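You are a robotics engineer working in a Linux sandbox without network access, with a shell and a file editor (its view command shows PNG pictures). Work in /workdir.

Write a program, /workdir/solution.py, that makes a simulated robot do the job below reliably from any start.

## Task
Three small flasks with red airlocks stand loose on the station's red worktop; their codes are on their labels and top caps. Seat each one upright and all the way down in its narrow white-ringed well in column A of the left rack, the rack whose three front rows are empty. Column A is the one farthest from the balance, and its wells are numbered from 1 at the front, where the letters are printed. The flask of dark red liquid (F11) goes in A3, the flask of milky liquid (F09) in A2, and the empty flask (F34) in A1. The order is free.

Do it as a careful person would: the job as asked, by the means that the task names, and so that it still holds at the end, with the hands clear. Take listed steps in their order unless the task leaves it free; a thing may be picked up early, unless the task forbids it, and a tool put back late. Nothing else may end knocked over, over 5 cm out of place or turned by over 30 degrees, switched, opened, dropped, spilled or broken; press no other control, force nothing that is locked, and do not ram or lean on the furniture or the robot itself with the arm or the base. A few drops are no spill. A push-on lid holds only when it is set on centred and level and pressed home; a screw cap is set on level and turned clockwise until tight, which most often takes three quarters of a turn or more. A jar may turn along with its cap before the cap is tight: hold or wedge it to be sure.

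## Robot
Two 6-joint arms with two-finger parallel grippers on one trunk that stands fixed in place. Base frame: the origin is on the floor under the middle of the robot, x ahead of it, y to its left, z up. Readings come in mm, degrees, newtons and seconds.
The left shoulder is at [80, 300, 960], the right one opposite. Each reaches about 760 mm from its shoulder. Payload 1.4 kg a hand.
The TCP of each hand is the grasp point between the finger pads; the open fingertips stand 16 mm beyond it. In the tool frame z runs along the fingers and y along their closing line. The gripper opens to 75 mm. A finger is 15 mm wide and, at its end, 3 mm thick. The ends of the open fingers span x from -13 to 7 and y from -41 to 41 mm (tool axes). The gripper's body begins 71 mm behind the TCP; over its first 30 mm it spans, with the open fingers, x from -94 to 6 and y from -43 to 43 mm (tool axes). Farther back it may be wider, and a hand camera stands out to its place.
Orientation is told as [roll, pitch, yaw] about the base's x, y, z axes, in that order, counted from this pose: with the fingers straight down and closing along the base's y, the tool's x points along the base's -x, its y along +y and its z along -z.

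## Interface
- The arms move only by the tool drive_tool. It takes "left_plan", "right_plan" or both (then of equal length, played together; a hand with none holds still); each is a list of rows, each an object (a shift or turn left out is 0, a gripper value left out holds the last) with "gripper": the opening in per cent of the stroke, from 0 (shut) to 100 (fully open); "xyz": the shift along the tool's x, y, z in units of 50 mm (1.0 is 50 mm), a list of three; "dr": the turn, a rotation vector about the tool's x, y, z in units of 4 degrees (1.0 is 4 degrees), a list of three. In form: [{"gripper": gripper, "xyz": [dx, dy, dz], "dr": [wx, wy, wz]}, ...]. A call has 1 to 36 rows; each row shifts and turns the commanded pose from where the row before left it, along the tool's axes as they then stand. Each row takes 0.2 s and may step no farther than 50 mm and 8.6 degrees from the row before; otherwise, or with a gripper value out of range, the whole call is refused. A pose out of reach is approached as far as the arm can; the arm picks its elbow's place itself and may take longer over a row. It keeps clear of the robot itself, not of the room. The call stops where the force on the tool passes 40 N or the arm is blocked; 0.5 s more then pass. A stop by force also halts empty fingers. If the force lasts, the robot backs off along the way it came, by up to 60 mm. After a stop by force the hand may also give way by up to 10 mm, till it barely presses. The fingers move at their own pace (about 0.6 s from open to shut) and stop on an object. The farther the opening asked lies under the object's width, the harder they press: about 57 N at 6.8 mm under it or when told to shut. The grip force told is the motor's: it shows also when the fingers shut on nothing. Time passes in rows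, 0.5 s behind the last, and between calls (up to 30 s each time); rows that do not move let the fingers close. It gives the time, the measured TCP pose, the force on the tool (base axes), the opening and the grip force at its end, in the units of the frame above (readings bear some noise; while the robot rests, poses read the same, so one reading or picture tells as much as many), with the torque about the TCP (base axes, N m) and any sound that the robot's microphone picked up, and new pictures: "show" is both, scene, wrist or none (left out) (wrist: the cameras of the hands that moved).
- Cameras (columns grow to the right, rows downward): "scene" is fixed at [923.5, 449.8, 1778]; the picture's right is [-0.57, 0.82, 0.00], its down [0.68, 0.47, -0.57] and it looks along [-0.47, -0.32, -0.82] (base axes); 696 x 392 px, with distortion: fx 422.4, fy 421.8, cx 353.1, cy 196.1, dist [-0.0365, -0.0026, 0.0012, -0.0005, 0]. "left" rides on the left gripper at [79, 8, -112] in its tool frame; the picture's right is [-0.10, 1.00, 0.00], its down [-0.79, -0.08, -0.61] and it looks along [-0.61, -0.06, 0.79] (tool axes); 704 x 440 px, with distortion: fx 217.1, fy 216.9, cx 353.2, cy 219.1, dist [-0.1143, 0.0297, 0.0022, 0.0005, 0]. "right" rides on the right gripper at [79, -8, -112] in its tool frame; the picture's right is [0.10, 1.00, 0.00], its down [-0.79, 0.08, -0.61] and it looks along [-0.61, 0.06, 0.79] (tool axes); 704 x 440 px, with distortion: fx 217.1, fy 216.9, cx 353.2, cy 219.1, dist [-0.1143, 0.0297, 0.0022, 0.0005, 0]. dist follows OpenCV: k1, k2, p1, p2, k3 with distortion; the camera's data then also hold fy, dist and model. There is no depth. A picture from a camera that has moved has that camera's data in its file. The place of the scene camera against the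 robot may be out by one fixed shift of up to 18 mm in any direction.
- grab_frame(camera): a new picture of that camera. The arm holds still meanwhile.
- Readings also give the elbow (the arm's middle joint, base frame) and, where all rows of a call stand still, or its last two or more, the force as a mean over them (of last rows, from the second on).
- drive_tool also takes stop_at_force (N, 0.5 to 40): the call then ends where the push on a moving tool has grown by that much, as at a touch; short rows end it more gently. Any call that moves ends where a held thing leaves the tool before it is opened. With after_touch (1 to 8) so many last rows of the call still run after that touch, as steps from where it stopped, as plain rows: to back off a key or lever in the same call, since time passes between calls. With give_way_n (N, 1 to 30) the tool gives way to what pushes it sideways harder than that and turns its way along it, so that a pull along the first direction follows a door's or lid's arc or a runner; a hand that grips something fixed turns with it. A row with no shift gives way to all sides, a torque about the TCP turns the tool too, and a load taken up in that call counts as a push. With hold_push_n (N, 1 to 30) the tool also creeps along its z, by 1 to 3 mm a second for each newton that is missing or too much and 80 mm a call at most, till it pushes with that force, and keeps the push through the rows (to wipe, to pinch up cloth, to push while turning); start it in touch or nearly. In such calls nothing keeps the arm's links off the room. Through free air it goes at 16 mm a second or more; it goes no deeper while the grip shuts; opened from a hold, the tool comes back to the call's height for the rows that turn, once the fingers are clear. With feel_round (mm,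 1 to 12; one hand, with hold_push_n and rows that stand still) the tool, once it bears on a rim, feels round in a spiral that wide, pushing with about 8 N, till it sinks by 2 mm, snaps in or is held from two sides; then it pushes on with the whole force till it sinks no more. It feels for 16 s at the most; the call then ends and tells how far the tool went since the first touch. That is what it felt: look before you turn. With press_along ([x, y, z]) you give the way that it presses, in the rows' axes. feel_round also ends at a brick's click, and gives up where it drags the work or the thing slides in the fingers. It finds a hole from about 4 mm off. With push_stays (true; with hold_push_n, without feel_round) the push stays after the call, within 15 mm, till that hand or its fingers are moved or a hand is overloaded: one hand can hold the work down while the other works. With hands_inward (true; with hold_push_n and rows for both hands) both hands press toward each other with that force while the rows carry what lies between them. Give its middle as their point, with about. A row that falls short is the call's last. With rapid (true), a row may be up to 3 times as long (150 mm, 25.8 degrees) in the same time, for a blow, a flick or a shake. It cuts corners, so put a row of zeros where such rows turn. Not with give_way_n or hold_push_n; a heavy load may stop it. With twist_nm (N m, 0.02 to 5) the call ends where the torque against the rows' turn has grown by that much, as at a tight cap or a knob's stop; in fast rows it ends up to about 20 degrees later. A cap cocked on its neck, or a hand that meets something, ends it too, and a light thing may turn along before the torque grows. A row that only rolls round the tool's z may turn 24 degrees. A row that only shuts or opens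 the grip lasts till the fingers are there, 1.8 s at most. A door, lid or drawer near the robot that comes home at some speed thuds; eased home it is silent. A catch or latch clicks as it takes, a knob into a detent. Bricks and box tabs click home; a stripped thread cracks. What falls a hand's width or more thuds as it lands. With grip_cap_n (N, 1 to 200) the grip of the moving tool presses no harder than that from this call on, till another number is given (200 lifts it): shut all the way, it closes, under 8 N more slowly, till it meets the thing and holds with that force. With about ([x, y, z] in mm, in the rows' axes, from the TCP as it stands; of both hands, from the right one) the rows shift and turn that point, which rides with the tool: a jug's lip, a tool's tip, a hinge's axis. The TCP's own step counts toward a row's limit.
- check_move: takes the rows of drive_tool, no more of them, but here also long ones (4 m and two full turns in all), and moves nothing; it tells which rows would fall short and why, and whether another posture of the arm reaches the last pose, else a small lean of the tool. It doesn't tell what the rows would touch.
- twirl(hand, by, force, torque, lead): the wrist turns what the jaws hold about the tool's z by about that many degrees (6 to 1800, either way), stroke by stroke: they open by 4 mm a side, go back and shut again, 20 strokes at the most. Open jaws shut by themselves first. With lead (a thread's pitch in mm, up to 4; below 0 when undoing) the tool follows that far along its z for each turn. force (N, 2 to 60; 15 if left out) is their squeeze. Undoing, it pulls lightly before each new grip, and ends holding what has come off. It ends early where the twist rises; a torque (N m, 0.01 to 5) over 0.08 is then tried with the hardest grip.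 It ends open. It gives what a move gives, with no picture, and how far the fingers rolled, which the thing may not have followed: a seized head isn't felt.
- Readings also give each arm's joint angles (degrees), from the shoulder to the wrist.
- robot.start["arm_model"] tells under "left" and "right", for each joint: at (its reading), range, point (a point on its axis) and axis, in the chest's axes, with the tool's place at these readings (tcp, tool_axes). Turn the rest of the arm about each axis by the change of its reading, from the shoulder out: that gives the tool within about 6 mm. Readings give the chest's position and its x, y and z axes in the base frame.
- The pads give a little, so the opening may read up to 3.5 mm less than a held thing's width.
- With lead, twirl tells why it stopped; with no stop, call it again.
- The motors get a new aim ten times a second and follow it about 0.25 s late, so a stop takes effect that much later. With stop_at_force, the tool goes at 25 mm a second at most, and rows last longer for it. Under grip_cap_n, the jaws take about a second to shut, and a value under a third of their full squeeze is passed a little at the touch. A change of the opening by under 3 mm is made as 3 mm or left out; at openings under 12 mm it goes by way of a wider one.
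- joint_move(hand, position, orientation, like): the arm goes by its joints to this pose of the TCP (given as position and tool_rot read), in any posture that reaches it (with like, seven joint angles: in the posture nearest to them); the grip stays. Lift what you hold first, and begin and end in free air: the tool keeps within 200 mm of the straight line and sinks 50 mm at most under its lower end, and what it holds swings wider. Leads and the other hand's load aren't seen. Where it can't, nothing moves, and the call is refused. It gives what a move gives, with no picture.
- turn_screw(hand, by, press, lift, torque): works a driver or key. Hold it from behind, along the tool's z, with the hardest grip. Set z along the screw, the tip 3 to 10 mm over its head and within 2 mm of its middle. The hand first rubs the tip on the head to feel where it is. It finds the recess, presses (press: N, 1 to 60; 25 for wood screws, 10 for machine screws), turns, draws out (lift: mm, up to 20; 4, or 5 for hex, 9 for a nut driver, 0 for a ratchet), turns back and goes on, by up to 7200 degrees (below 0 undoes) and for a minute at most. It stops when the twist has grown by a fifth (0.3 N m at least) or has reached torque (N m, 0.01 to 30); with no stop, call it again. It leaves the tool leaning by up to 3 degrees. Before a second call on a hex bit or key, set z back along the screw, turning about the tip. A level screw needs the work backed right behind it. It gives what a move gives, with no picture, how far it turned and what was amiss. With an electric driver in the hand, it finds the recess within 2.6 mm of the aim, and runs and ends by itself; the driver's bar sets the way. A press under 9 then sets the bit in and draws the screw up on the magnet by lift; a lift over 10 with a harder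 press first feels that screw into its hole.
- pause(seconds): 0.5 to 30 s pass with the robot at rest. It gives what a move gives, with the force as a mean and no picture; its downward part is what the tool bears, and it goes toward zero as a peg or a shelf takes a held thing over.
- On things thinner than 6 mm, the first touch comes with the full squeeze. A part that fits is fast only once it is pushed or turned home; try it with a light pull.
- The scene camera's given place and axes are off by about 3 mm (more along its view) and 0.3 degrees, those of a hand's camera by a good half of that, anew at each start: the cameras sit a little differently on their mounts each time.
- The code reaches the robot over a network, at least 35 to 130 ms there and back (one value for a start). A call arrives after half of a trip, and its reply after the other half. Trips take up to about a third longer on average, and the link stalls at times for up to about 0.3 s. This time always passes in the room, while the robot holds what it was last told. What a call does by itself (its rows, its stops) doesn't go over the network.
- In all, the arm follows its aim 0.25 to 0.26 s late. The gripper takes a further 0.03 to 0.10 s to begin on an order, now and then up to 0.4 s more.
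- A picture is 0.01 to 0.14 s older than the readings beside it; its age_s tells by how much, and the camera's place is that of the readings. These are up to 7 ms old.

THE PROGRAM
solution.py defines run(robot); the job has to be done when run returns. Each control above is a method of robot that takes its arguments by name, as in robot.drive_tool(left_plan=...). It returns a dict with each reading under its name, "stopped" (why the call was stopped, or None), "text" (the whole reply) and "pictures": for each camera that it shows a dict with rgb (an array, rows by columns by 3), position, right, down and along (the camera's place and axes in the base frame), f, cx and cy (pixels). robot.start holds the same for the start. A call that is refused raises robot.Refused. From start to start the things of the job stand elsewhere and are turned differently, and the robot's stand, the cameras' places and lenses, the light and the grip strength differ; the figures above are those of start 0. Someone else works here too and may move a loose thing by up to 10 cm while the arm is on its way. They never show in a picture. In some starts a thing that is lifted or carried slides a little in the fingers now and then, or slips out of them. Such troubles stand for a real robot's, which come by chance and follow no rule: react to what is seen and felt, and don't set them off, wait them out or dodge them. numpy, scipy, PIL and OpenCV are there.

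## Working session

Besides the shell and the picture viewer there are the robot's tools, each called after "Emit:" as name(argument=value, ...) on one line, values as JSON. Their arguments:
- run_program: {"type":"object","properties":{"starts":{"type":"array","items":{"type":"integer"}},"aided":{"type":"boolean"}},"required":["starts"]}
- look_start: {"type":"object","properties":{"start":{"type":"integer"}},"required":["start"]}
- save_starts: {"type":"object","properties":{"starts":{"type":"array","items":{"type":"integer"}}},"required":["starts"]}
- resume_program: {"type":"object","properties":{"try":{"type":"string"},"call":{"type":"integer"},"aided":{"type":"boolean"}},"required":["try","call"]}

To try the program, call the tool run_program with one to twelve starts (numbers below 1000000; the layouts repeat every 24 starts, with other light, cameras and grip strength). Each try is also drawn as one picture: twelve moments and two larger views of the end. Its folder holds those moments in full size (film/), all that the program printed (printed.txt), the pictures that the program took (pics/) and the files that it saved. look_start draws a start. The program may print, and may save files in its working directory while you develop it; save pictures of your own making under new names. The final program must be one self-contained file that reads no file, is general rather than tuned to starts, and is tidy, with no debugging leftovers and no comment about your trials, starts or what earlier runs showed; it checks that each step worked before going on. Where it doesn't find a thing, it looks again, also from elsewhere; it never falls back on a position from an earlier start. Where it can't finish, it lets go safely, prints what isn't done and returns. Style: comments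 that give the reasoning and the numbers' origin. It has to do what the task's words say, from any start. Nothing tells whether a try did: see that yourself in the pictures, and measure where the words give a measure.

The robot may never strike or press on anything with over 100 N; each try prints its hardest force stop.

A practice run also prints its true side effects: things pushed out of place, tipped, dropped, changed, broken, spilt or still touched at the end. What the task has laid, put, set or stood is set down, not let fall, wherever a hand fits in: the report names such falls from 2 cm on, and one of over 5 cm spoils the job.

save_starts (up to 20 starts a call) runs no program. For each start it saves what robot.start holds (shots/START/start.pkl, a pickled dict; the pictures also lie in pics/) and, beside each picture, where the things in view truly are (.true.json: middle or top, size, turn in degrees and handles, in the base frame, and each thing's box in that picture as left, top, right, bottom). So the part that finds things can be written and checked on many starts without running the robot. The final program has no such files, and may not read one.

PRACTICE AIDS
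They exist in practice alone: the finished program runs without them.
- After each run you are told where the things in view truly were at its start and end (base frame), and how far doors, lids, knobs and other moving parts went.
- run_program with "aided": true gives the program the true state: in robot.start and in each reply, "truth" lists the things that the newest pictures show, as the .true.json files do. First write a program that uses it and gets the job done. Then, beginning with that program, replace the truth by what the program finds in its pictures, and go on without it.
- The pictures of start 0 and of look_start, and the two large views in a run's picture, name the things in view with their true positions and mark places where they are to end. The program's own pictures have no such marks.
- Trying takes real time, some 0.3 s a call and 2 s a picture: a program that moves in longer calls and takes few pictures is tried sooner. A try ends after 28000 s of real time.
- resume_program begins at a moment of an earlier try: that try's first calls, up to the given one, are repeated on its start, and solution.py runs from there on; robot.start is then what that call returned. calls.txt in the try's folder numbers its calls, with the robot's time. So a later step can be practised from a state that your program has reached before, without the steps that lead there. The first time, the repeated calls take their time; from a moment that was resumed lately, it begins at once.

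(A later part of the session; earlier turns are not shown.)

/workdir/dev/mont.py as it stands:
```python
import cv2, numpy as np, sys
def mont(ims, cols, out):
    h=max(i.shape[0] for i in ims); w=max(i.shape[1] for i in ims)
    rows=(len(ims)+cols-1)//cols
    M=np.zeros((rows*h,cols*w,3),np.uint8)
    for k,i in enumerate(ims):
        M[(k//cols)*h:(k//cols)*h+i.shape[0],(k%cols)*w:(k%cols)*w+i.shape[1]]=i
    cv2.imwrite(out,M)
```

View /workdir/dev/m0.png

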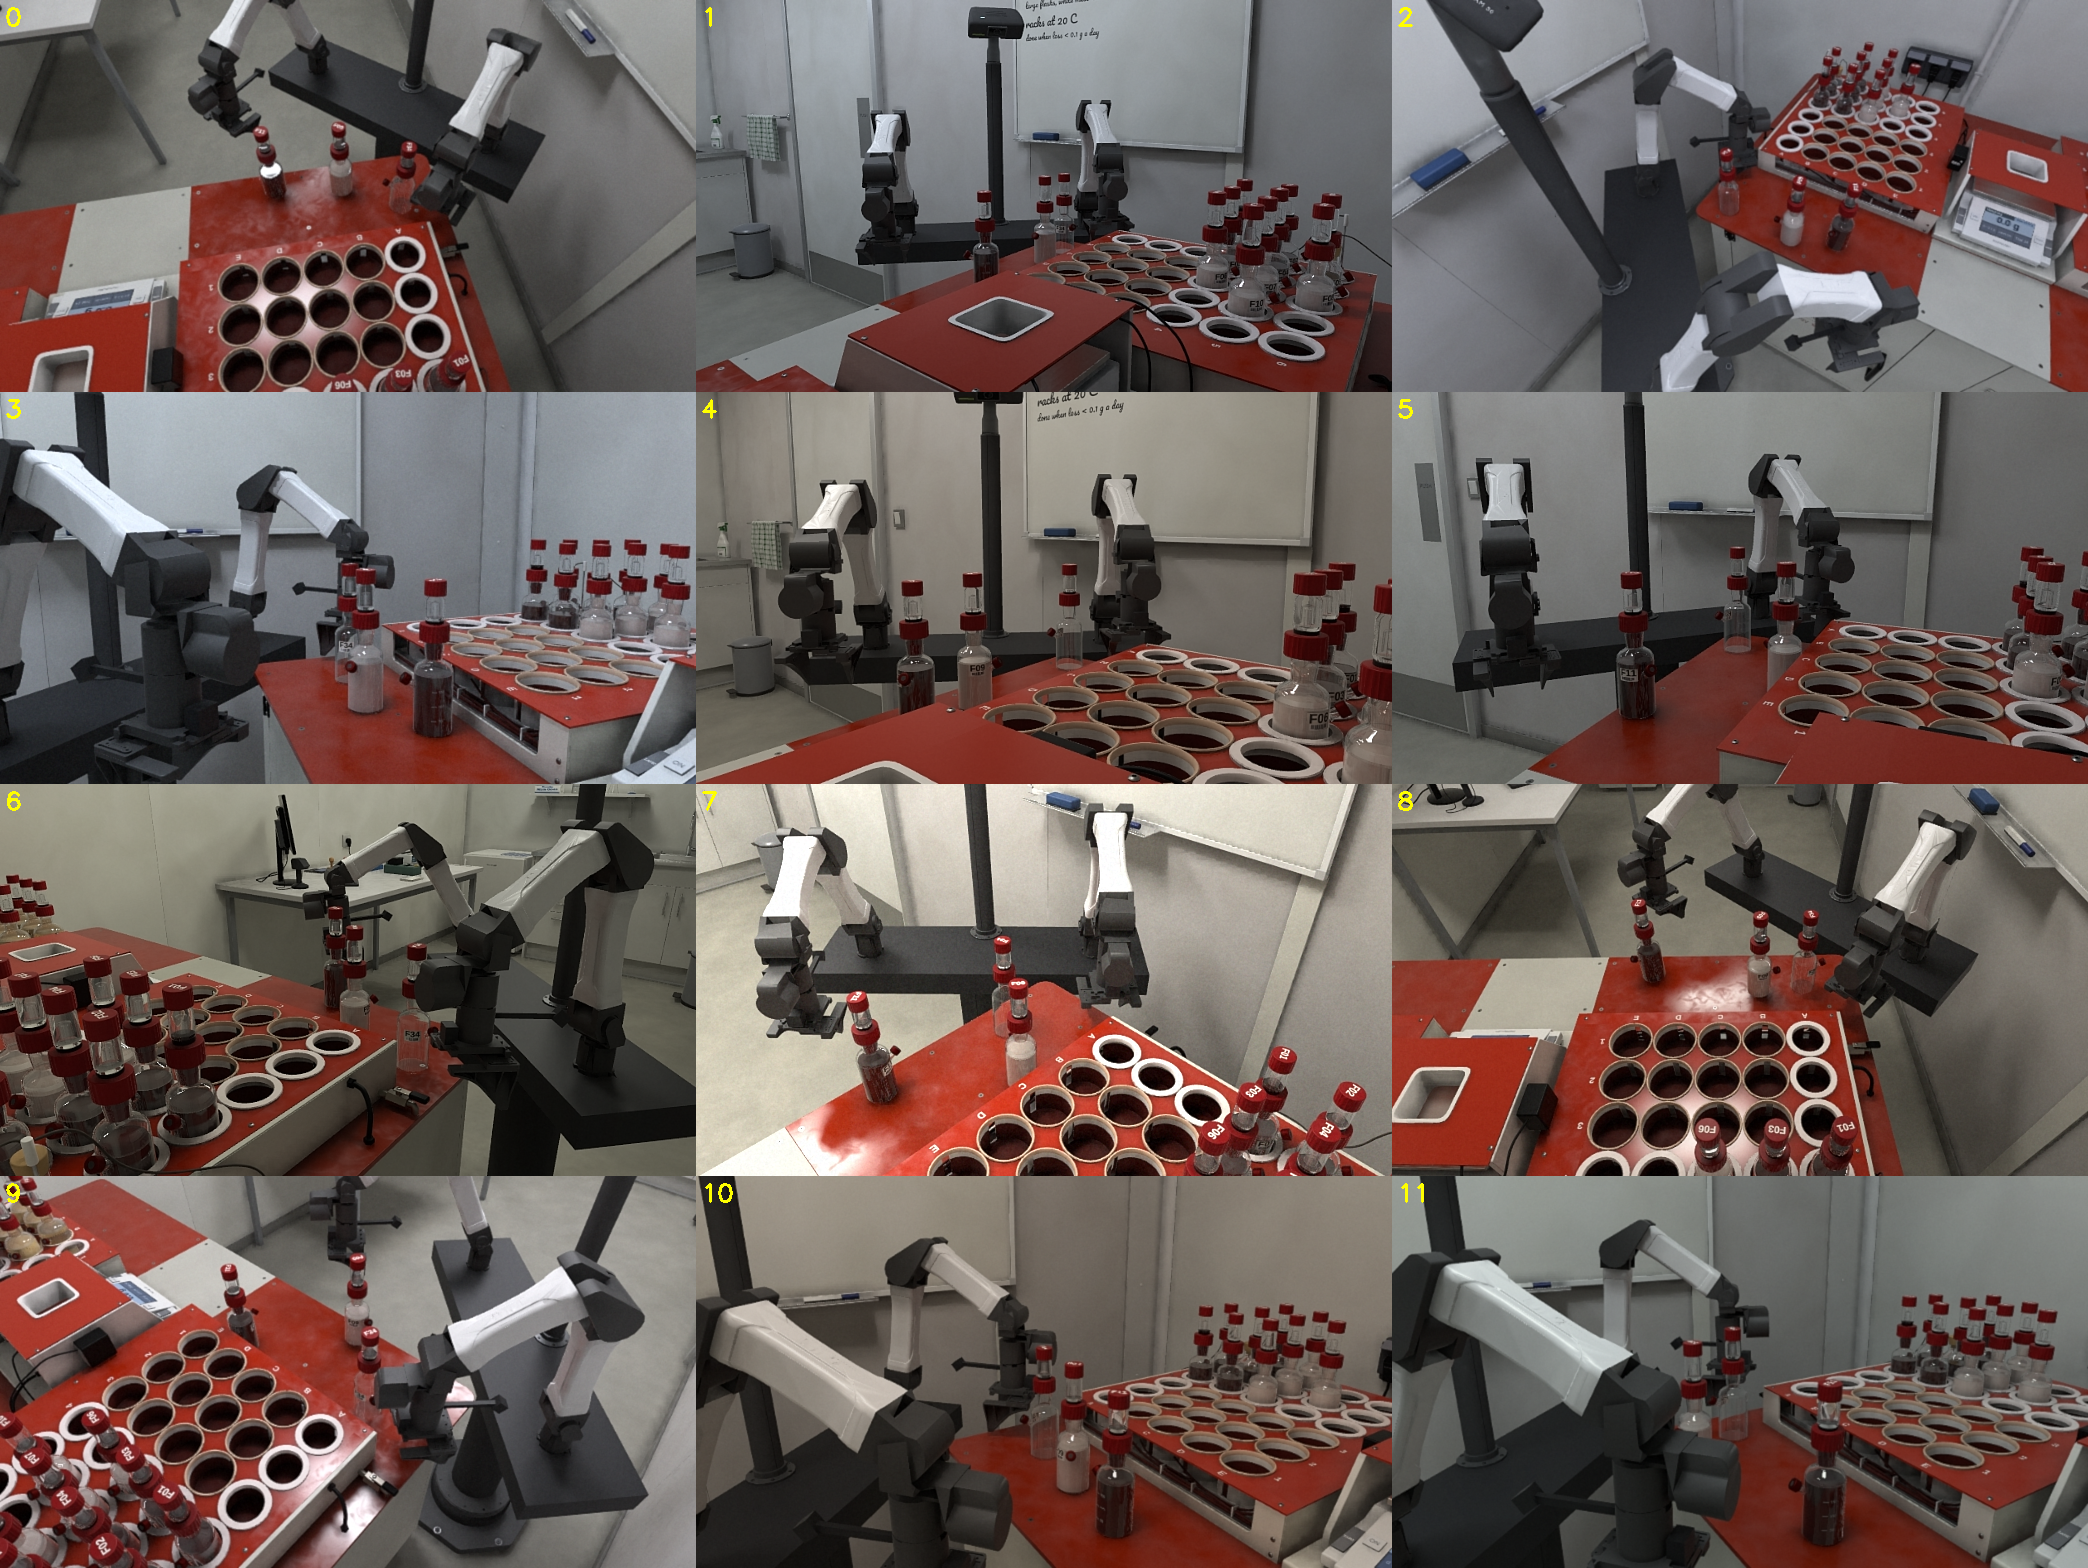

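View /workdir/dev/m1.png

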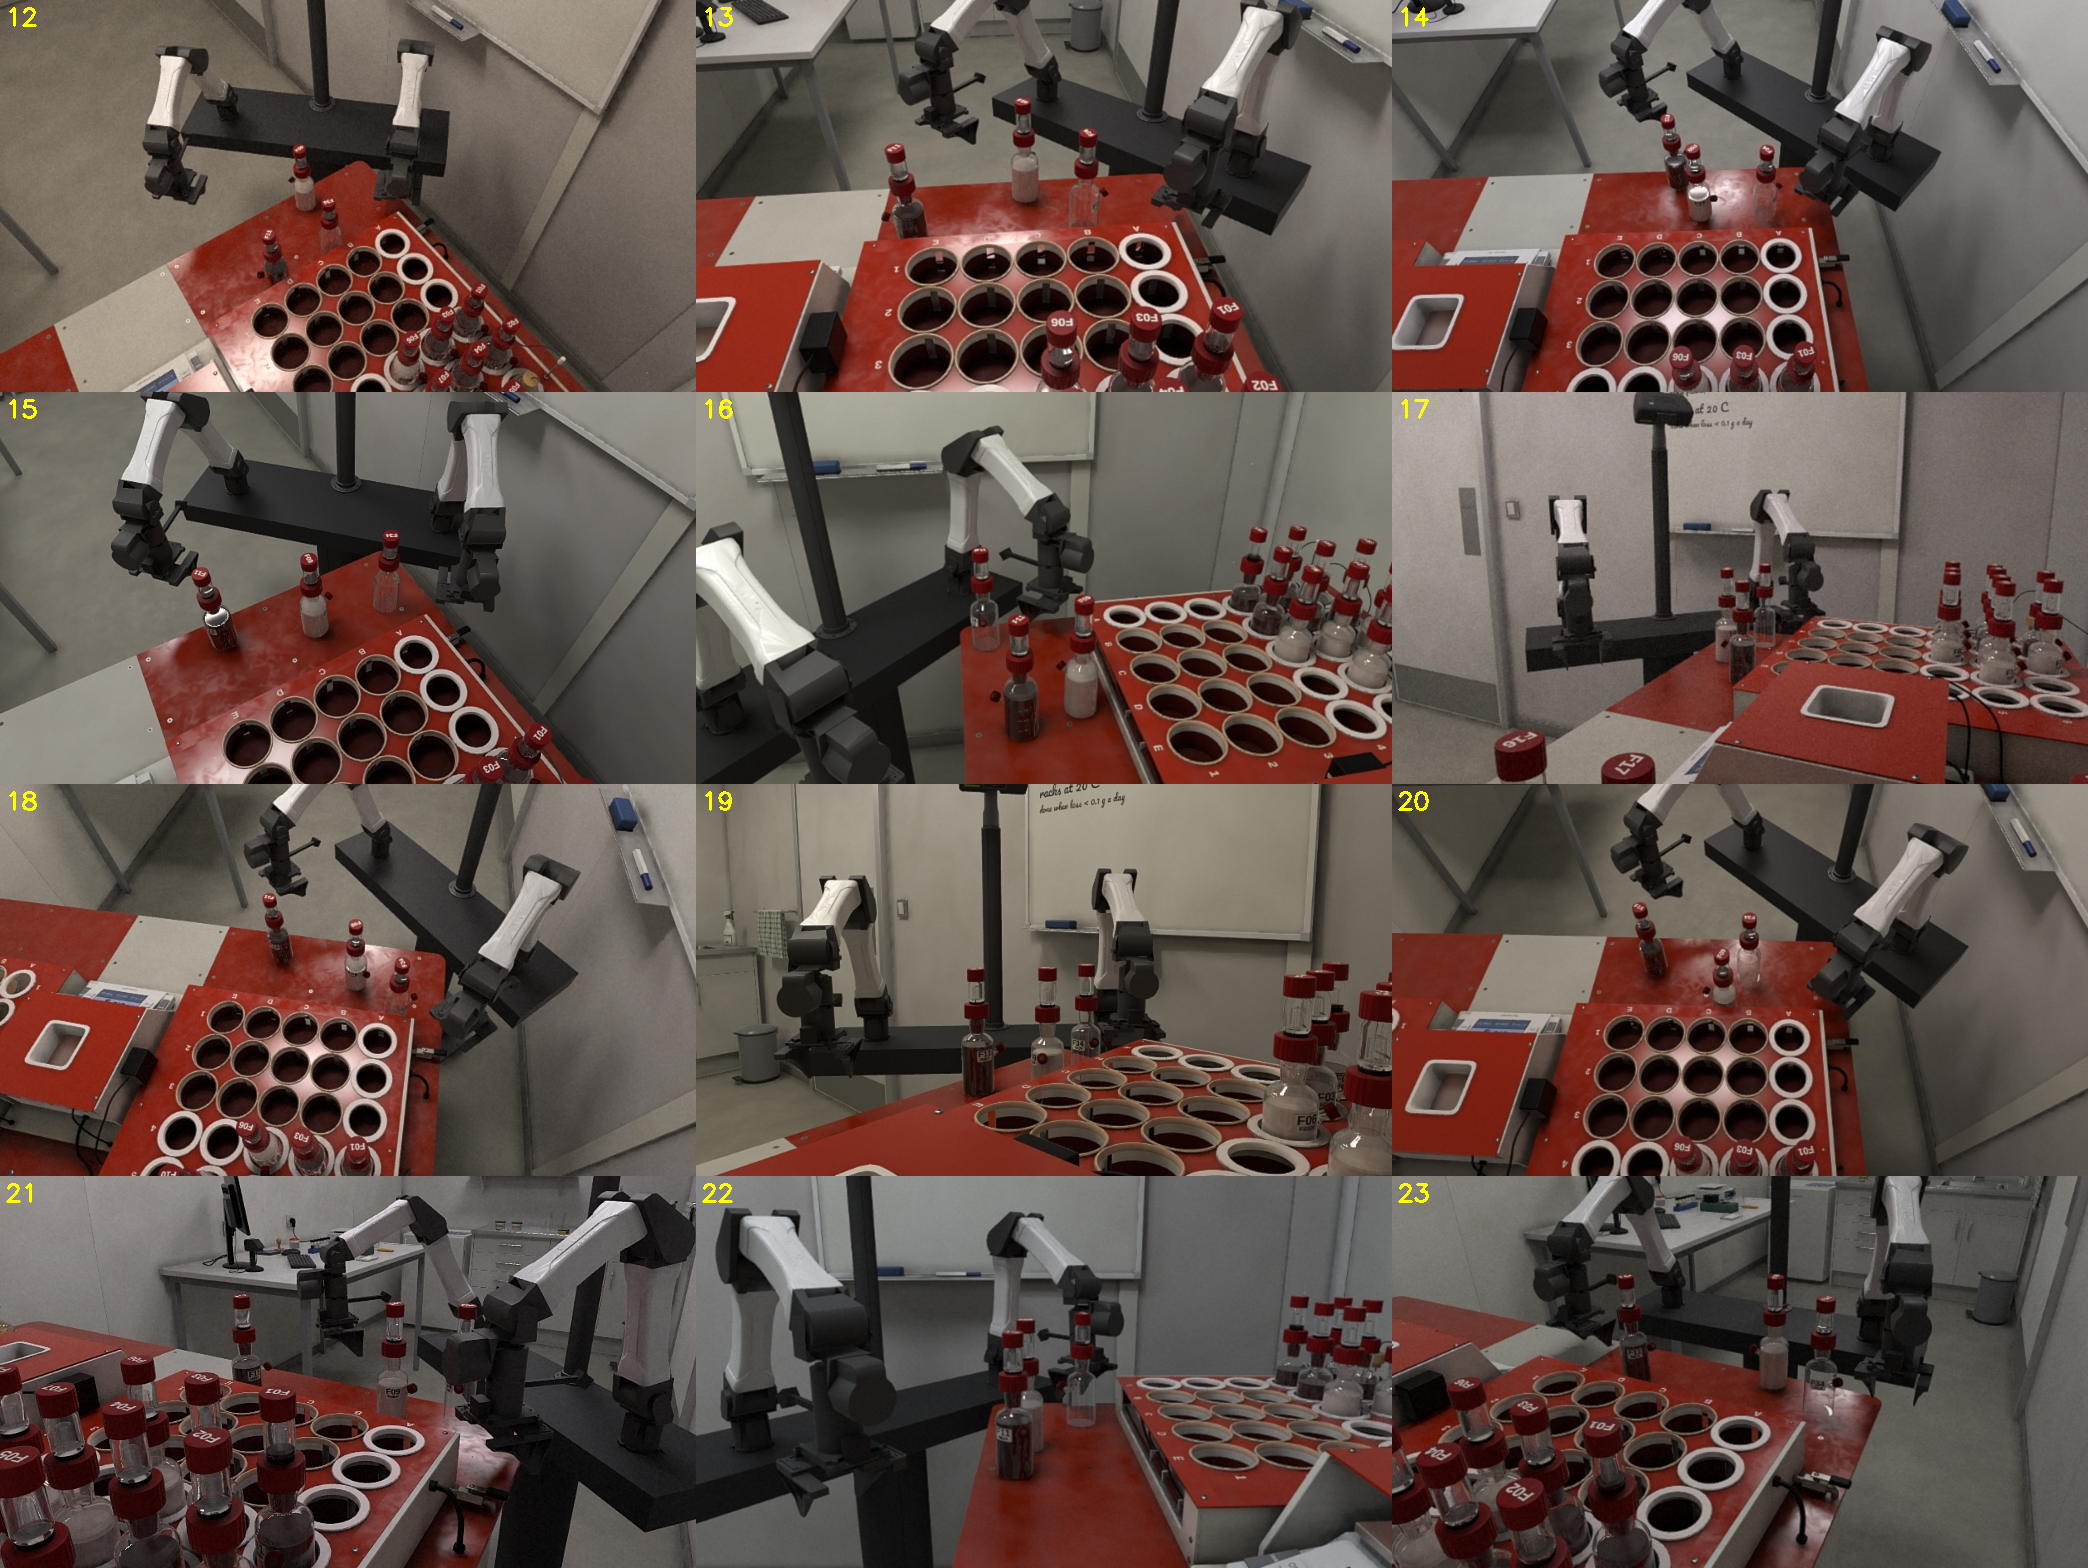

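```bash
cd /workdir; python3 - <<'E'
import sys; sys.path.insert(0,'dev')
from mont import *
def crop(s,x0,y0,x1,y1,k,cam='scene'):
    im=cv2.imread(f'shots/{s}/pics/000_{cam}.png')[y0:y1,x0:x1]
    im=(255*(im/255.)**0.7).astype(np.uint8)
    return cv2.resize(im,None,fx=k,fy=k,interpolation=cv2.INTER_CUBIC)
cv2.imwrite('dev/a.png',crop(3,300,130,696,392,4))
cv2.imwrite('dev/b.png',crop(11,260,130,696,392,4))
E
cat shots/23/pics/000_scene.true.json; echo; cat shots/23/pics/000_left.true.json; echo; cat shots/23/pics/000_right.true.json
```

```text
{"time_s": 0.0, "things": [{"name": "small fermentation flask", "centre": [493.0, -96.0, 939.0], "size": [58.0, 80.0, 159.0], "yaw": -173.0, "tilt": 0, "foot_top_z": [860.0, 1019.0], "box": [227, 145, 264, 205]}, {"name": "small fermentation flask", "centre": [396.0, 157.0, 939.0], "size": [58.0, 80.0, 159.0], "yaw": 23.0, "tilt": 0, "foot_top_z": [860.0, 1019.0], "box": [356, 150, 396, 215]}, {"name": "small fermentation flask", "centre": [461.0, 296.0, 939.0], "size": [58.0, 80.0, 159.0], "yaw": 152.0, "tilt": 0, "foot_top_z": [860.0, 1019.0], "box": [410, 173, 451, 244]}, {"name": "left rack well A1", "top": [692.0, 238.0, 893.0], "size": [64.0, 64.0], "yaw": -90.0}, {"name": "airlock", "centre": [456.0, 286.0, 1041.0], "size": [44.0, 44.0, 83.0], "yaw": 152.0, "tilt": 0, "foot_top_z": [999.0, 1082.0], "box": [418, 136, 445, 174]}, {"name": "vent cap", "centre": [456.0, 286.0, 1076.0], "size": [32.0, 32.0, 22.0], "yaw": 152.0, "tilt": 0, "foot_top_z": [1065.0, 1087.0], "box": [424, 120, 444, 138]}, {"name": "airlock", "centre": [494.0, -107.0, 1041.0], "size": [44.0, 44.0, 84.0], "yaw": -173.0, "tilt": 0, "foot_top_z": [999.0, 1083.0], "box": [226, 113, 249, 147]}, {"name": "airlock", "centre": [392.0, 167.0, 1044.0], "size":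 [44.0, 44.0, 89.0], "yaw": 23.0, "tilt": 0, "foot_top_z": [999.0, 1089.0], "box": [371, 113, 394, 151]}, {"name": "vent cap", "centre": [494.0, -107.0, 1077.0], "size": [32.0, 32.0, 22.0], "yaw": -173.0, "tilt": 0, "foot_top_z": [1066.0, 1088.0], "box": [224, 98, 243, 114]}, {"name": "left coolant valve", "centre": [670.0, 382.0, 890.0], "handles": [[670.0, 387.0, 891.0]], "moves": "turns", "axis": [0.0, 0.0, 1.0], "pivot": [670.0, 351.0, 890.0], "now": 0.0, "shut_open": [0.0, 90.0], "box": [418, 295, 460, 313]}, {"name": "vent cap", "centre": [392.0, 167.0, 1082.0], "size": [32.0, 32.0, 22.0], "yaw": 23.0, "tilt": 0, "foot_top_z": [1071.0, 1093.0], "box": [375, 98, 393, 114]}, {"name": "balance test key", "centre": [683.0, -491.0, 928.0], "handles": [[682.0, -491.0, 930.0]], "moves": "slides", "axis": [0.35, 0.0, -0.94], "now": -0.0, "shut_open": [0.0, 2.0]}, {"name": "balance log key", "centre": [680.0, -520.0, 916.0], "handles": [[679.0, -520.0, 918.0]], "moves": "slides", "axis": [0.18, 0.0, -0.98], "now": -0.0, "shut_open": [0.0, 2.0]}, {"name": "left rack cable", "centre": [760.0, 352.0, 907.0], "corners": [[770.0, 365.0, 869.0], [766.0, 364.0, 888.0], [750.0, 324.0, 930.0], [750.0, 324.0, 930.0]], "top_z": 930.0, "box": [387, 303, 414, 362]}, {"name": "balance", "centre": [795.0, -410.0, 920.0], "size": [242.0, 336.0, 81.0], "yaw": -90.0, "tilt": 0, "foot_top_z": [880.0, 961.0], "box": [98, 185, 123, 195]}]}
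{"time_s": 0.0, "things": [{"name": "small fermentation flask", "centre": [493.0, -96.0, 939.0], "size": [58.0, 80.0, 159.0], "yaw": -173.0, "tilt": 0, "foot_top_z": [860.0, 1019.0], "box": [-850, 485, -646, 595]}, {"name": "small fermentation flask", "centre": [396.0, 157.0, 939.0], "size": [58.0, 80.0, 159.0], "yaw": 23.0, "tilt": 0, "foot_top_z": [860.0, 1019.0], "box": [-1039, 184, 130, 853]}, {"name": "small fermentation flask", "centre": [461.0, 296.0, 939.0], "size": [58.0, 80.0, 159.0], "yaw": 152.0, "tilt": 0, "foot_top_z": [860.0, 1019.0], "box": [137, 239, 264, 444]}, {"name": "left rack well A1", "top": [692.0, 238.0, 893.0], "size": [64.0, 64.0], "yaw": -90.0}, {"name": "airlock", "centre": [456.0, 286.0, 1041.0], "size": [44.0, 44.0, 83.0], "yaw": 152.0, "tilt": 0, "foot_top_z": [999.0, 1082.0], "box": [0, 436, 209, 651]}, {"name": "vent cap", "centre": [456.0, 286.0, 1076.0], "size": [32.0, 32.0, 22.0], "yaw": 152.0, "tilt": 0, "foot_top_z": [1065.0, 1087.0]}, {"name": "airlock", "centre": [494.0, -107.0, 1041.0], "size": [44.0, 44.0, 84.0], "yaw": -173.0, "tilt": 0, "foot_top_z": [999.0, 1083.0]}, {"name": "airlock", "centre": [392.0, 167.0, 1044.0], "size": [44.0, 44.0, 89.0], "yaw": 23.0, "tilt": 0, "foot_top_z": [999.0, 1089.0], "box": [-1233, 684, -565, 1099]}, {"name": "vent cap", "centre": [494.0, -107.0, 1077.0], "size": [32.0, 32.0, 22.0], "yaw": -173.0, "tilt": 0, "foot_top_z": [1066.0, 1088.0]}, {"name": "left coolant valve", "centre": [670.0, 382.0, 890.0], "handles": [[670.0, 387.0, 891.0]], "moves": "turns", "axis": [0.0, 0.0, 1.0], "pivot": [670.0, 351.0, 890.0], "now": 0.0, "shut_open": [0.0, 90.0]}, {"name": "vent cap", "centre": [392.0, 167.0, 1082.0], "size": [32.0, 32.0, 22.0], "yaw": 23.0, "tilt": 0, "foot_top_z": [1071.0, 1093.0]}, {"name":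 "balance test key", "centre": [683.0, -491.0, 928.0], "handles": [[682.0, -491.0, 930.0]], "moves": "slides", "axis": [0.35, 0.0, -0.94], "now": -0.0, "shut_open": [0.0, 2.0]}, {"name": "balance log key", "centre": [680.0, -520.0, 916.0], "handles": [[679.0, -520.0, 918.0]], "moves": "slides", "axis": [0.18, 0.0, -0.98], "now": -0.0, "shut_open": [0.0, 2.0]}, {"name": "left rack cable", "centre": [760.0, 352.0, 907.0], "corners": [[770.0, 365.0, 869.0], [766.0, 364.0, 888.0], [750.0, 324.0, 930.0], [750.0, 324.0, 930.0]], "top_z": 930.0}, {"name": "balance", "centre": [795.0, -410.0, 920.0], "size": [242.0, 336.0, 81.0], "yaw": -90.0, "tilt": 0, "foot_top_z": [880.0, 961.0], "box": [-370, 392, -60, 543]}]}
{"time_s": 0.0, "things": [{"name": "small fermentation flask", "centre": [493.0, -96.0, 939.0], "size": [58.0, 80.0, 159.0], "yaw": -173.0, "tilt": 0, "foot_top_z": [860.0, 1019.0], "box": [492, 272, 871, 633]}, {"name": "small fermentation flask", "centre": [396.0, 157.0, 939.0], "size": [58.0, 80.0, 159.0], "yaw": 23.0, "tilt": 0, "foot_top_z": [860.0, 1019.0], "box": [1182, 252, 1432, 343]}, {"name": "small fermentation flask", "centre": [461.0, 296.0, 939.0], "size": [58.0, 80.0, 159.0], "yaw": 152.0, "tilt": 0, "foot_top_z": [860.0, 1019.0], "box": [1246, 355, 1472, 444]}, {"name": "left rack well A1", "top": [692.0, 238.0, 893.0], "size": [64.0, 64.0], "yaw": -90.0}, {"name": "airlock", "centre": [456.0, 286.0, 1041.0], "size": [44.0, 44.0, 83.0], "yaw": 152.0, "tilt": 0, "foot_top_z": [999.0, 1082.0]}, {"name": "vent cap", "centre": [456.0, 286.0, 1076.0], "size": [32.0, 32.0, 22.0], "yaw": 152.0, "tilt": 0, "foot_top_z": [1065.0, 1087.0]}, {"name": "airlock", "centre": [494.0, -107.0, 1041.0], "size": [44.0, 44.0, 84.0], "yaw": -173.0, "tilt": 0, "foot_top_z":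 [999.0, 1083.0], "box": [657, 537, 1230, 913]}, {"name": "airlock", "centre": [392.0, 167.0, 1044.0], "size": [44.0, 44.0, 89.0], "yaw": 23.0, "tilt": 0, "foot_top_z": [999.0, 1089.0]}, {"name": "vent cap", "centre": [494.0, -107.0, 1077.0], "size": [32.0, 32.0, 22.0], "yaw": -173.0, "tilt": 0, "foot_top_z": [1066.0, 1088.0]}, {"name": "left coolant valve", "centre": [670.0, 382.0, 890.0], "handles": [[670.0, 387.0, 891.0]], "moves": "turns", "axis": [0.0, 0.0, 1.0], "pivot": [670.0, 351.0, 890.0], "now": 0.0, "shut_open": [0.0, 90.0]}, {"name": "vent cap", "centre": [392.0, 167.0, 1082.0], "size": [32.0, 32.0, 22.0], "yaw": 23.0, "tilt": 0, "foot_top_z": [1071.0, 1093.0]}, {"name": "balance test key", "centre": [683.0, -491.0, 928.0], "handles": [[682.0, -491.0, 930.0]], "moves": "slides", "axis": [0.35, 0.0, -0.94], "now": -0.0, "shut_open": [0.0, 2.0], "box": [186, 376, 205, 390]}, {"name": "balance log key", "centre": [680.0, -520.0, 916.0], "handles": [[679.0, -520.0, 918.0]], "moves": "slides", "axis": [0.18, 0.0, -0.98], "now": -0.0, "shut_open": [0.0, 2.0], "box": [168, 358, 186, 381]}, {"name": "left rack cable", "centre": [760.0, 352.0, 907.0], "corners": [[770.0, 365.0, 869.0], [766.0, 364.0, 888.0], [750.0, 324.0, 930.0], [750.0, 324.0, 930.0]], "top_z": 930.0}, {"name": "balance", "centre": [795.0, -410.0, 920.0], "size": [242.0, 336.0, 81.0], "yaw": -90.0, "tilt": 0, "foot_top_z": [880.0, 961.0], "box": [164, 331, 281, 443]}]}
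```

View /workdir/dev/a.png

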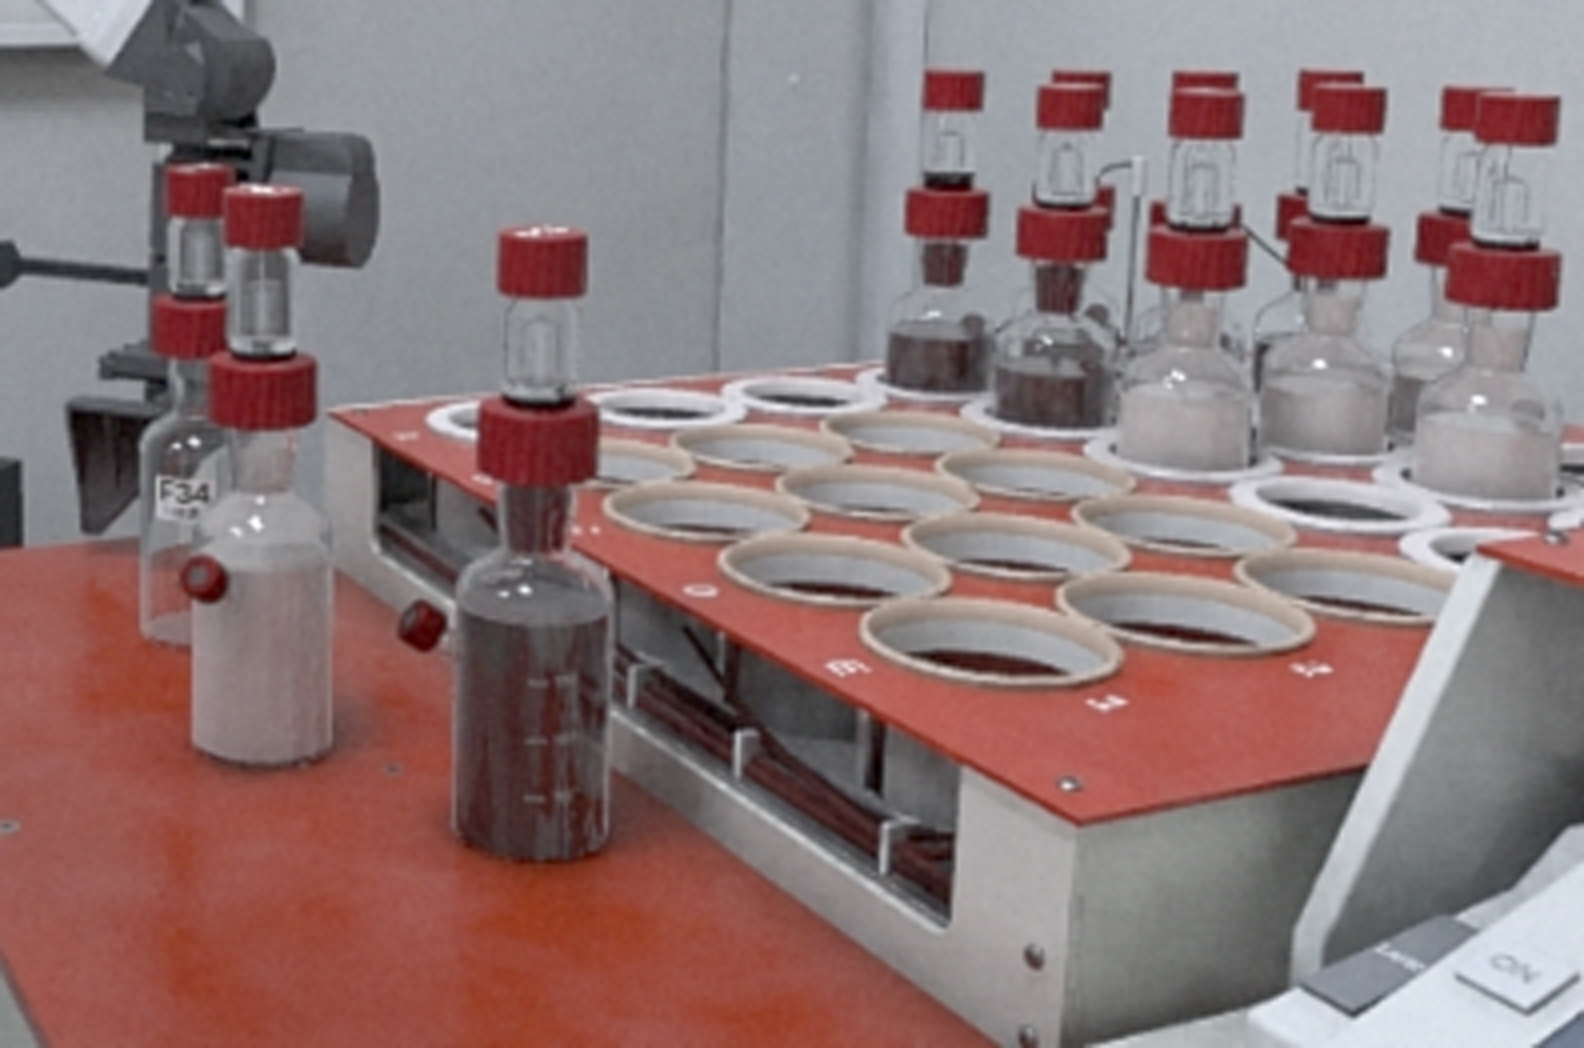

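View /workdir/dev/b.png

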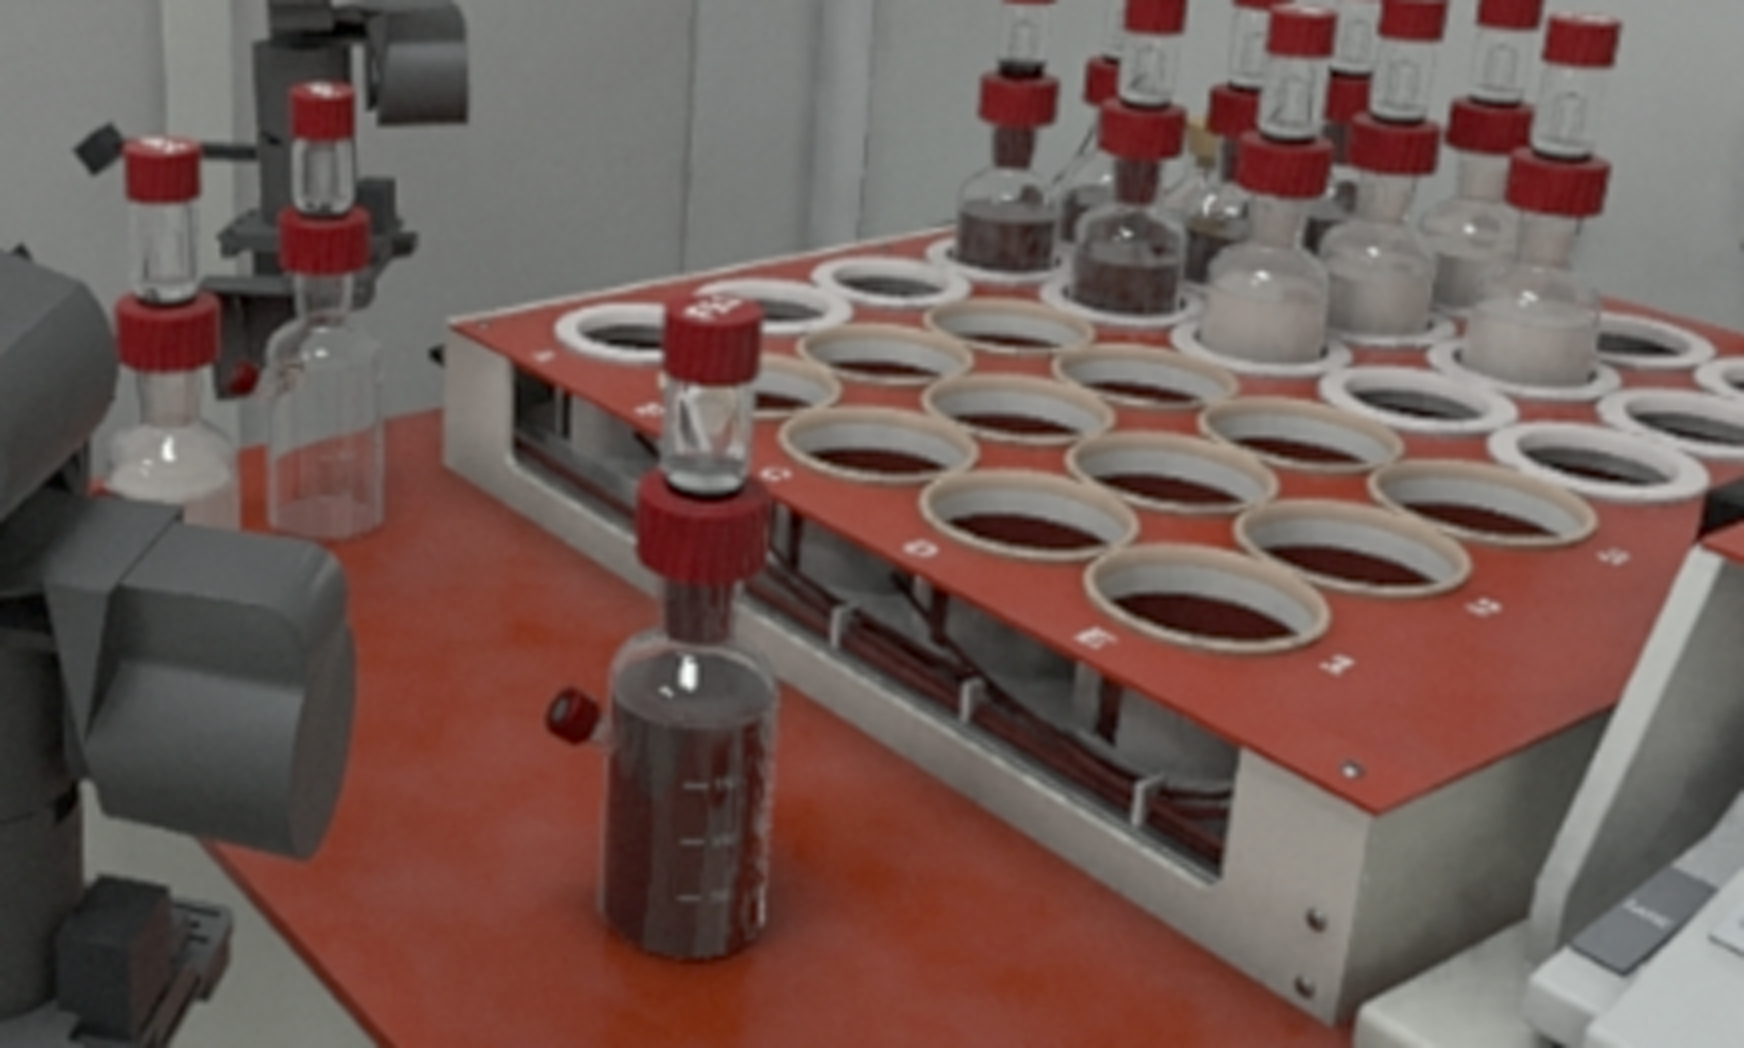

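Emit:
look_start(start=23)

```text
time_s: 0.0
left_position: [380.4, 406.7, 889.6]
left_tool_rot: [-0.4, -0.3, -0.7]
left_ft_force: [0.5, -0.3, -0.8]
left_wrist_torque: [-0.03, -0.01, 0.03]
left_width: 74.9
left_gripper_force: 0.2
left_joint angles: [-16.4, 26.0, 0.0, 93.2, 60.7, 89.6, -17.1]
left_elbow: [189.9, 337.8, 1197.2]
right_position: [398.6, -299.9, 885.7]
right_tool_rot: [-0.4, -0.4, 0.5]
right_ft_force: [0.2, 0.4, -0.6]
right_wrist_torque: [-0.01, 0.02, -0.01]
right_width: 74.9
right_gripper_force: 0.1
right_joint angles: [0.2, 26.6, 0.0, 93.2, 59.8, 90.4, -0.3]
right_elbow: [198.0, -299.0, 1195.9]
chest position: [0.1, 0.0, 959.9]
chest axes: [[1.0, 0.0, 0.0], [0.0, 1.0, 0.0], [0.0, 0.0, 1.0]]
pictures: runs/004_start23/pics/000_scene.png, runs/004_start23/pics/000_right.png, runs/004_start23/pics/000_left.png
```

Emit:
save_starts(starts=[47,71,95,119,143,167])

```text
shots/47: start.pkl, pics/000_scene.true.json, pics/000_right.true.json, pics/000_left.true.json
shots/71: start.pkl, pics/000_scene.true.json, pics/000_right.true.json, pics/000_left.true.json
shots/95: start.pkl, pics/000_scene.true.json, pics/000_right.true.json, pics/000_left.true.json
shots/119: start.pkl, pics/000_scene.true.json, pics/000_right.true.json, pics/000_left.true.json
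shots/143: start.pkl, pics/000_scene.true.json, pics/000_right.true.json, pics/000_left.true.json
shots/167: start.pkl, pics/000_scene.true.json, pics/000_right.true.json, pics/000_left.true.json
```

View /workdir/runs/004_start23/pics/000_scene.png

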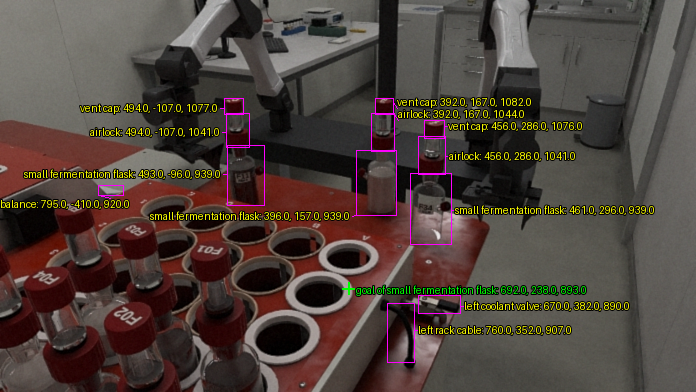

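```bash
cd /workdir; python3 - <<'E'
import json,pickle,glob
for s in [23,47,71,95,119,143,167]:
    ts=[]
    for c in ['scene','left','right']:
        ts+=json.load(open(f'shots/{s}/pics/000_{c}.true.json'))['things']
    print(s,set((x['name'],tuple(x['top'])) for x in ts if 'well' in x['name']))
import numpy as np
for s in [0,1,2,3,4,5,6,7,8,9,10,11,23]:
    st=pickle.load(open(f'shots/{s}/start.pkl','rb'))
    for c in ['scene','left','right']:
        p=st['pictures'][c]; print(s,c,p['rgb'].shape,p['f'],p['fy'],p['cx'],p['cy'],p['dist'],p['model'],end=' ')
        if c!='scene':
            m=st['arm_model'][c]; R=np.array(m['tool_axes']).T
            print(np.round(R.T@(p['position']-np.array(st[c+'_position'])),1),np.round(R.T@p['along'],3),np.round(R.T@p['right'],3),end='')
        print()
E
```

```text
23 {('left rack well A1', (692.0, 238.0, 893.0))}
47 set()
71 {('left rack well A1', (692.0, 238.0, 893.0))}
95 {('left rack well A1', (692.0, 238.0, 893.0))}
119 set()
143 {('left rack well A1', (692.0, 238.0, 893.0))}
167 set()
0 scene (392, 696, 3) 422.4 421.8 353.1 196.1 [-0.0365 -0.0026  0.0012 -0.0005  0.    ] radial 
0 left (440, 704, 3) 217.1 216.9 353.2 219.1 [-0.1143  0.0297  0.0022  0.0005  0.    ] radial [  79.     6.9 -112.3] [-0.609 -0.059  0.791] [-0.097  0.995 -0.   ]
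0 right (440, 704, 3) 217.1 216.9 353.2 219.1 [-0.1143  0.0297  0.0022  0.0005  0.    ] radial [  78.7   -7.8 -112.3] [-0.609  0.06   0.791] [ 0.098  0.995 -0.   ]
1 scene (392, 696, 3) 506.9 506.2 353.1 196.1 [-0.0365 -0.0026  0.0012 -0.0005  0.    ] radial 
1 left (440, 704, 3) 217.1 216.9 353.2 219.1 [-0.1143  0.0297  0.0022  0.0005  0.    ] radial [  78.2    7.3 -112.2] [-0.609 -0.06   0.791] [-0.098  0.995  0.001]
1 right (440, 704, 3) 217.1 216.9 353.2 219.1 [-0.1143  0.0297  0.0022  0.0005  0.    ] radial [  78.7   -7.7 -112.3] [-0.609  0.059  0.791] [0.097 0.995 0.001]
2 scene (392, 696, 3) 335.2 334.7 353.1 196.1 [-0.0365 -0.0026  0.0012 -0.0005  0.    ] radial 
2 left (440, 704, 3) 217.1 216.9 353.2 219.1 [-0.1143  0.0297  0.0022  0.0005  0.    ] radial [  79.9    7.8 -112.2] [-0.608 -0.059  0.791] [-0.097  0.995  0.   ]
2 right (440, 704, 3) 217.1 216.9 353.2 219.1 [-0.1143  0.0297  0.0022  0.0005  0.    ] radial [  78.8   -7.7 -112.2] [-0.608  0.06   0.791] [0.098 0.995 0.   ]
3 scene (392, 696, 3) 506.9 506.2 353.1 196.1 [-0.0365 -0.0026  0.0012 -0.0005  0.    ] radial 
3 left (440, 704, 3) 217.1 216.9 353.2 219.1 [-0.1143  0.0297  0.0022  0.0005  0.    ] radial [  78.9    8.7 -112. ] [-0.609 -0.06   0.791] [-0.098  0.995 -0.   ]
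3 right (440, 704, 3) 217.1 216.9 353.2 219.1 [-0.1143  0.0297  0.0022  0.0005  0.    ] radial [  79.2   -7.6 -112.3] [-0.609  0.06   0.791] [ 0.098  0.995 -0.001]
4 scene (392, 696, 3) 506.9 506.2 353.1 196.1 [-0.0365 -0.0026  0.0012 -0.0005  0.    ] radial 
4 left (440, 704, 3) 217.1 216.9 353.2 219.1 [-0.1143  0.0297  0.0022  0.0005  0.    ] radial [  79.2    8.3 -112.1] [-0.609 -0.059  0.791] [-0.098  0.995 -0.002]
4 right (440, 704, 3) 217.1 216.9 353.2 219.1 [-0.1143  0.0297  0.0022  0.0005  0.    ] radial [  78.7   -7.5 -112.3] [-0.609  0.061  0.791] [ 0.097  0.995 -0.001]
5 scene (392, 696, 3) 506.9 506.2 353.1 196.1 [-0.0365 -0.0026  0.0012 -0.0005  0.    ] radial 
5 left (440, 704, 3) 217.1 216.9 353.2 219.1 [-0.1143  0.0297  0.0022  0.0005  0.    ] radial [  79.4    6.7 -111.8] [-0.61  -0.059  0.791] [-0.097  0.995 -0.   ]
5 right (440, 704, 3) 217.1 216.9 353.2 219.1 [-0.1143  0.0297  0.0022  0.0005  0.    ] radial [  79.2   -7.9 -112.5] [-0.61  0.06  0.79] [ 0.098  0.995 -0.   ]
6 scene (392, 696, 3) 506.9 506.2 353.1 196.1 [-0.0365 -0.0026  0.0012 -0.0005  0.    ] radial 
6 left (440, 704, 3) 217.1 216.9 353.2 219.1 [-0.1143  0.0297  0.0022  0.0005  0.    ] radial [  78.2    8.5 -112. ] [-0.609 -0.06   0.791] [-0.097  0.995  0.001]
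6 right (440, 704, 3) 217.1 216.9 353.2 219.1 [-0.1143  0.0297  0.0022  0.0005  0.    ] radial [  78.7   -7.9 -112.3] [-0.608  0.059  0.791] [0.098 0.995 0.001]
7 scene (392, 696, 3) 506.9 506.2 353.1 196.1 [-0.0365 -0.0026  0.0012 -0.0005  0.    ] radial 
7 left (440, 704, 3) 217.1 216.9 353.2 219.1 [-0.1143  0.0297  0.0022  0.0005  0.    ] radial [  78.1    8.1 -111.8] [-0.609 -0.06   0.791] [-0.098  0.995 -0.   ]
7 right (440, 704, 3) 217.1 216.9 353.2 219.1 [-0.1143  0.0297  0.0022  0.0005  0.    ] radial [  78.9   -7.7 -112.3] [-0.609  0.059  0.791] [ 0.097  0.995 -0.   ]
8 scene (392, 696, 3) 421.3 420.7 353.1 196.1 [-0.0365 -0.0026  0.0012 -0.0005  0.    ] radial 
8 left (440, 704, 3) 217.1 216.9 353.2 219.1 [-0.1143  0.0297  0.0022  0.0005  0.    ] radial [  79.5    7.7 -112.3] [-0.609 -0.06   0.791] [-0.098  0.995  0.001]
8 right (440, 704, 3) 217.1 216.9 353.2 219.1 [-0.1143  0.0297  0.0022  0.0005  0.    ] radial [  79.1   -7.7 -112.1] [-0.609  0.059  0.791] [0.097 0.995 0.001]
9 scene (392, 696, 3) 462.1 461.4 353.1 196.1 [-0.0365 -0.0026  0.0012 -0.0005  0.    ] radial 
9 left (440, 704, 3) 217.1 216.9 353.2 219.1 [-0.1143  0.0297  0.0022  0.0005  0.    ] radial [  78.5    8.3 -112. ] [-0.609 -0.059  0.791] [-0.097  0.995  0.   ]
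9 right (440, 704, 3) 217.1 216.9 353.2 219.1 [-0.1143  0.0297  0.0022  0.0005  0.    ] radial [  78.8   -7.5 -112.3] [-0.609  0.06   0.791] [ 0.098  0.995 -0.   ]
10 scene (392, 696, 3) 506.9 506.2 353.1 196.1 [-0.0365 -0.0026  0.0012 -0.0005  0.    ] radial 
10 left (440, 704, 3) 217.1 216.9 353.2 219.1 [-0.1143  0.0297  0.0022  0.0005  0.    ] radial [  78.5    7.  -112.2] [-0.61  -0.061  0.79 ] [-0.097  0.995  0.001]
10 right (440, 704, 3) 217.1 216.9 353.2 219.1 [-0.1143  0.0297  0.0022  0.0005  0.    ] radial [  78.6   -8.  -112.3] [-0.61   0.059  0.79 ] [0.098 0.995 0.002]
11 scene (392, 696, 3) 506.9 506.2 353.1 196.1 [-0.0365 -0.0026  0.0012 -0.0005  0.    ] radial 
11 left (440, 704, 3) 217.1 216.9 353.2 219.1 [-0.1143  0.0297  0.0022  0.0005  0.    ] radial [  78.5    8.2 -111.9] [-0.609 -0.059  0.79 ] [-0.097  0.995 -0.   ]
11 right (440, 704, 3) 217.1 216.9 353.2 219.1 [-0.1143  0.0297  0.0022  0.0005  0.    ] radial [  79.1   -7.7 -112. ] [-0.609  0.06   0.791] [0.098 0.995 0.   ]
23 scene (392, 696, 3) 478.3 477.6 353.1 196.1 [-0.0365 -0.0026  0.0012 -0.0005  0.    ] radial 
23 left (440, 704, 3) 217.1 216.9 353.2 219.1 [-0.1143  0.0297  0.0022  0.0005  0.    ] radial [  79.5    7.4 -112.1] [-0.609 -0.058  0.791] [-0.095  0.995  0.   ]
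23 right (440, 704, 3) 217.1 216.9 353.2 219.1 [-0.1143  0.0297  0.0022  0.0005  0.    ] radial [  79.    -7.8 -112.2] [-0.609  0.061  0.791] [ 0.1    0.995 -0.   ]
```

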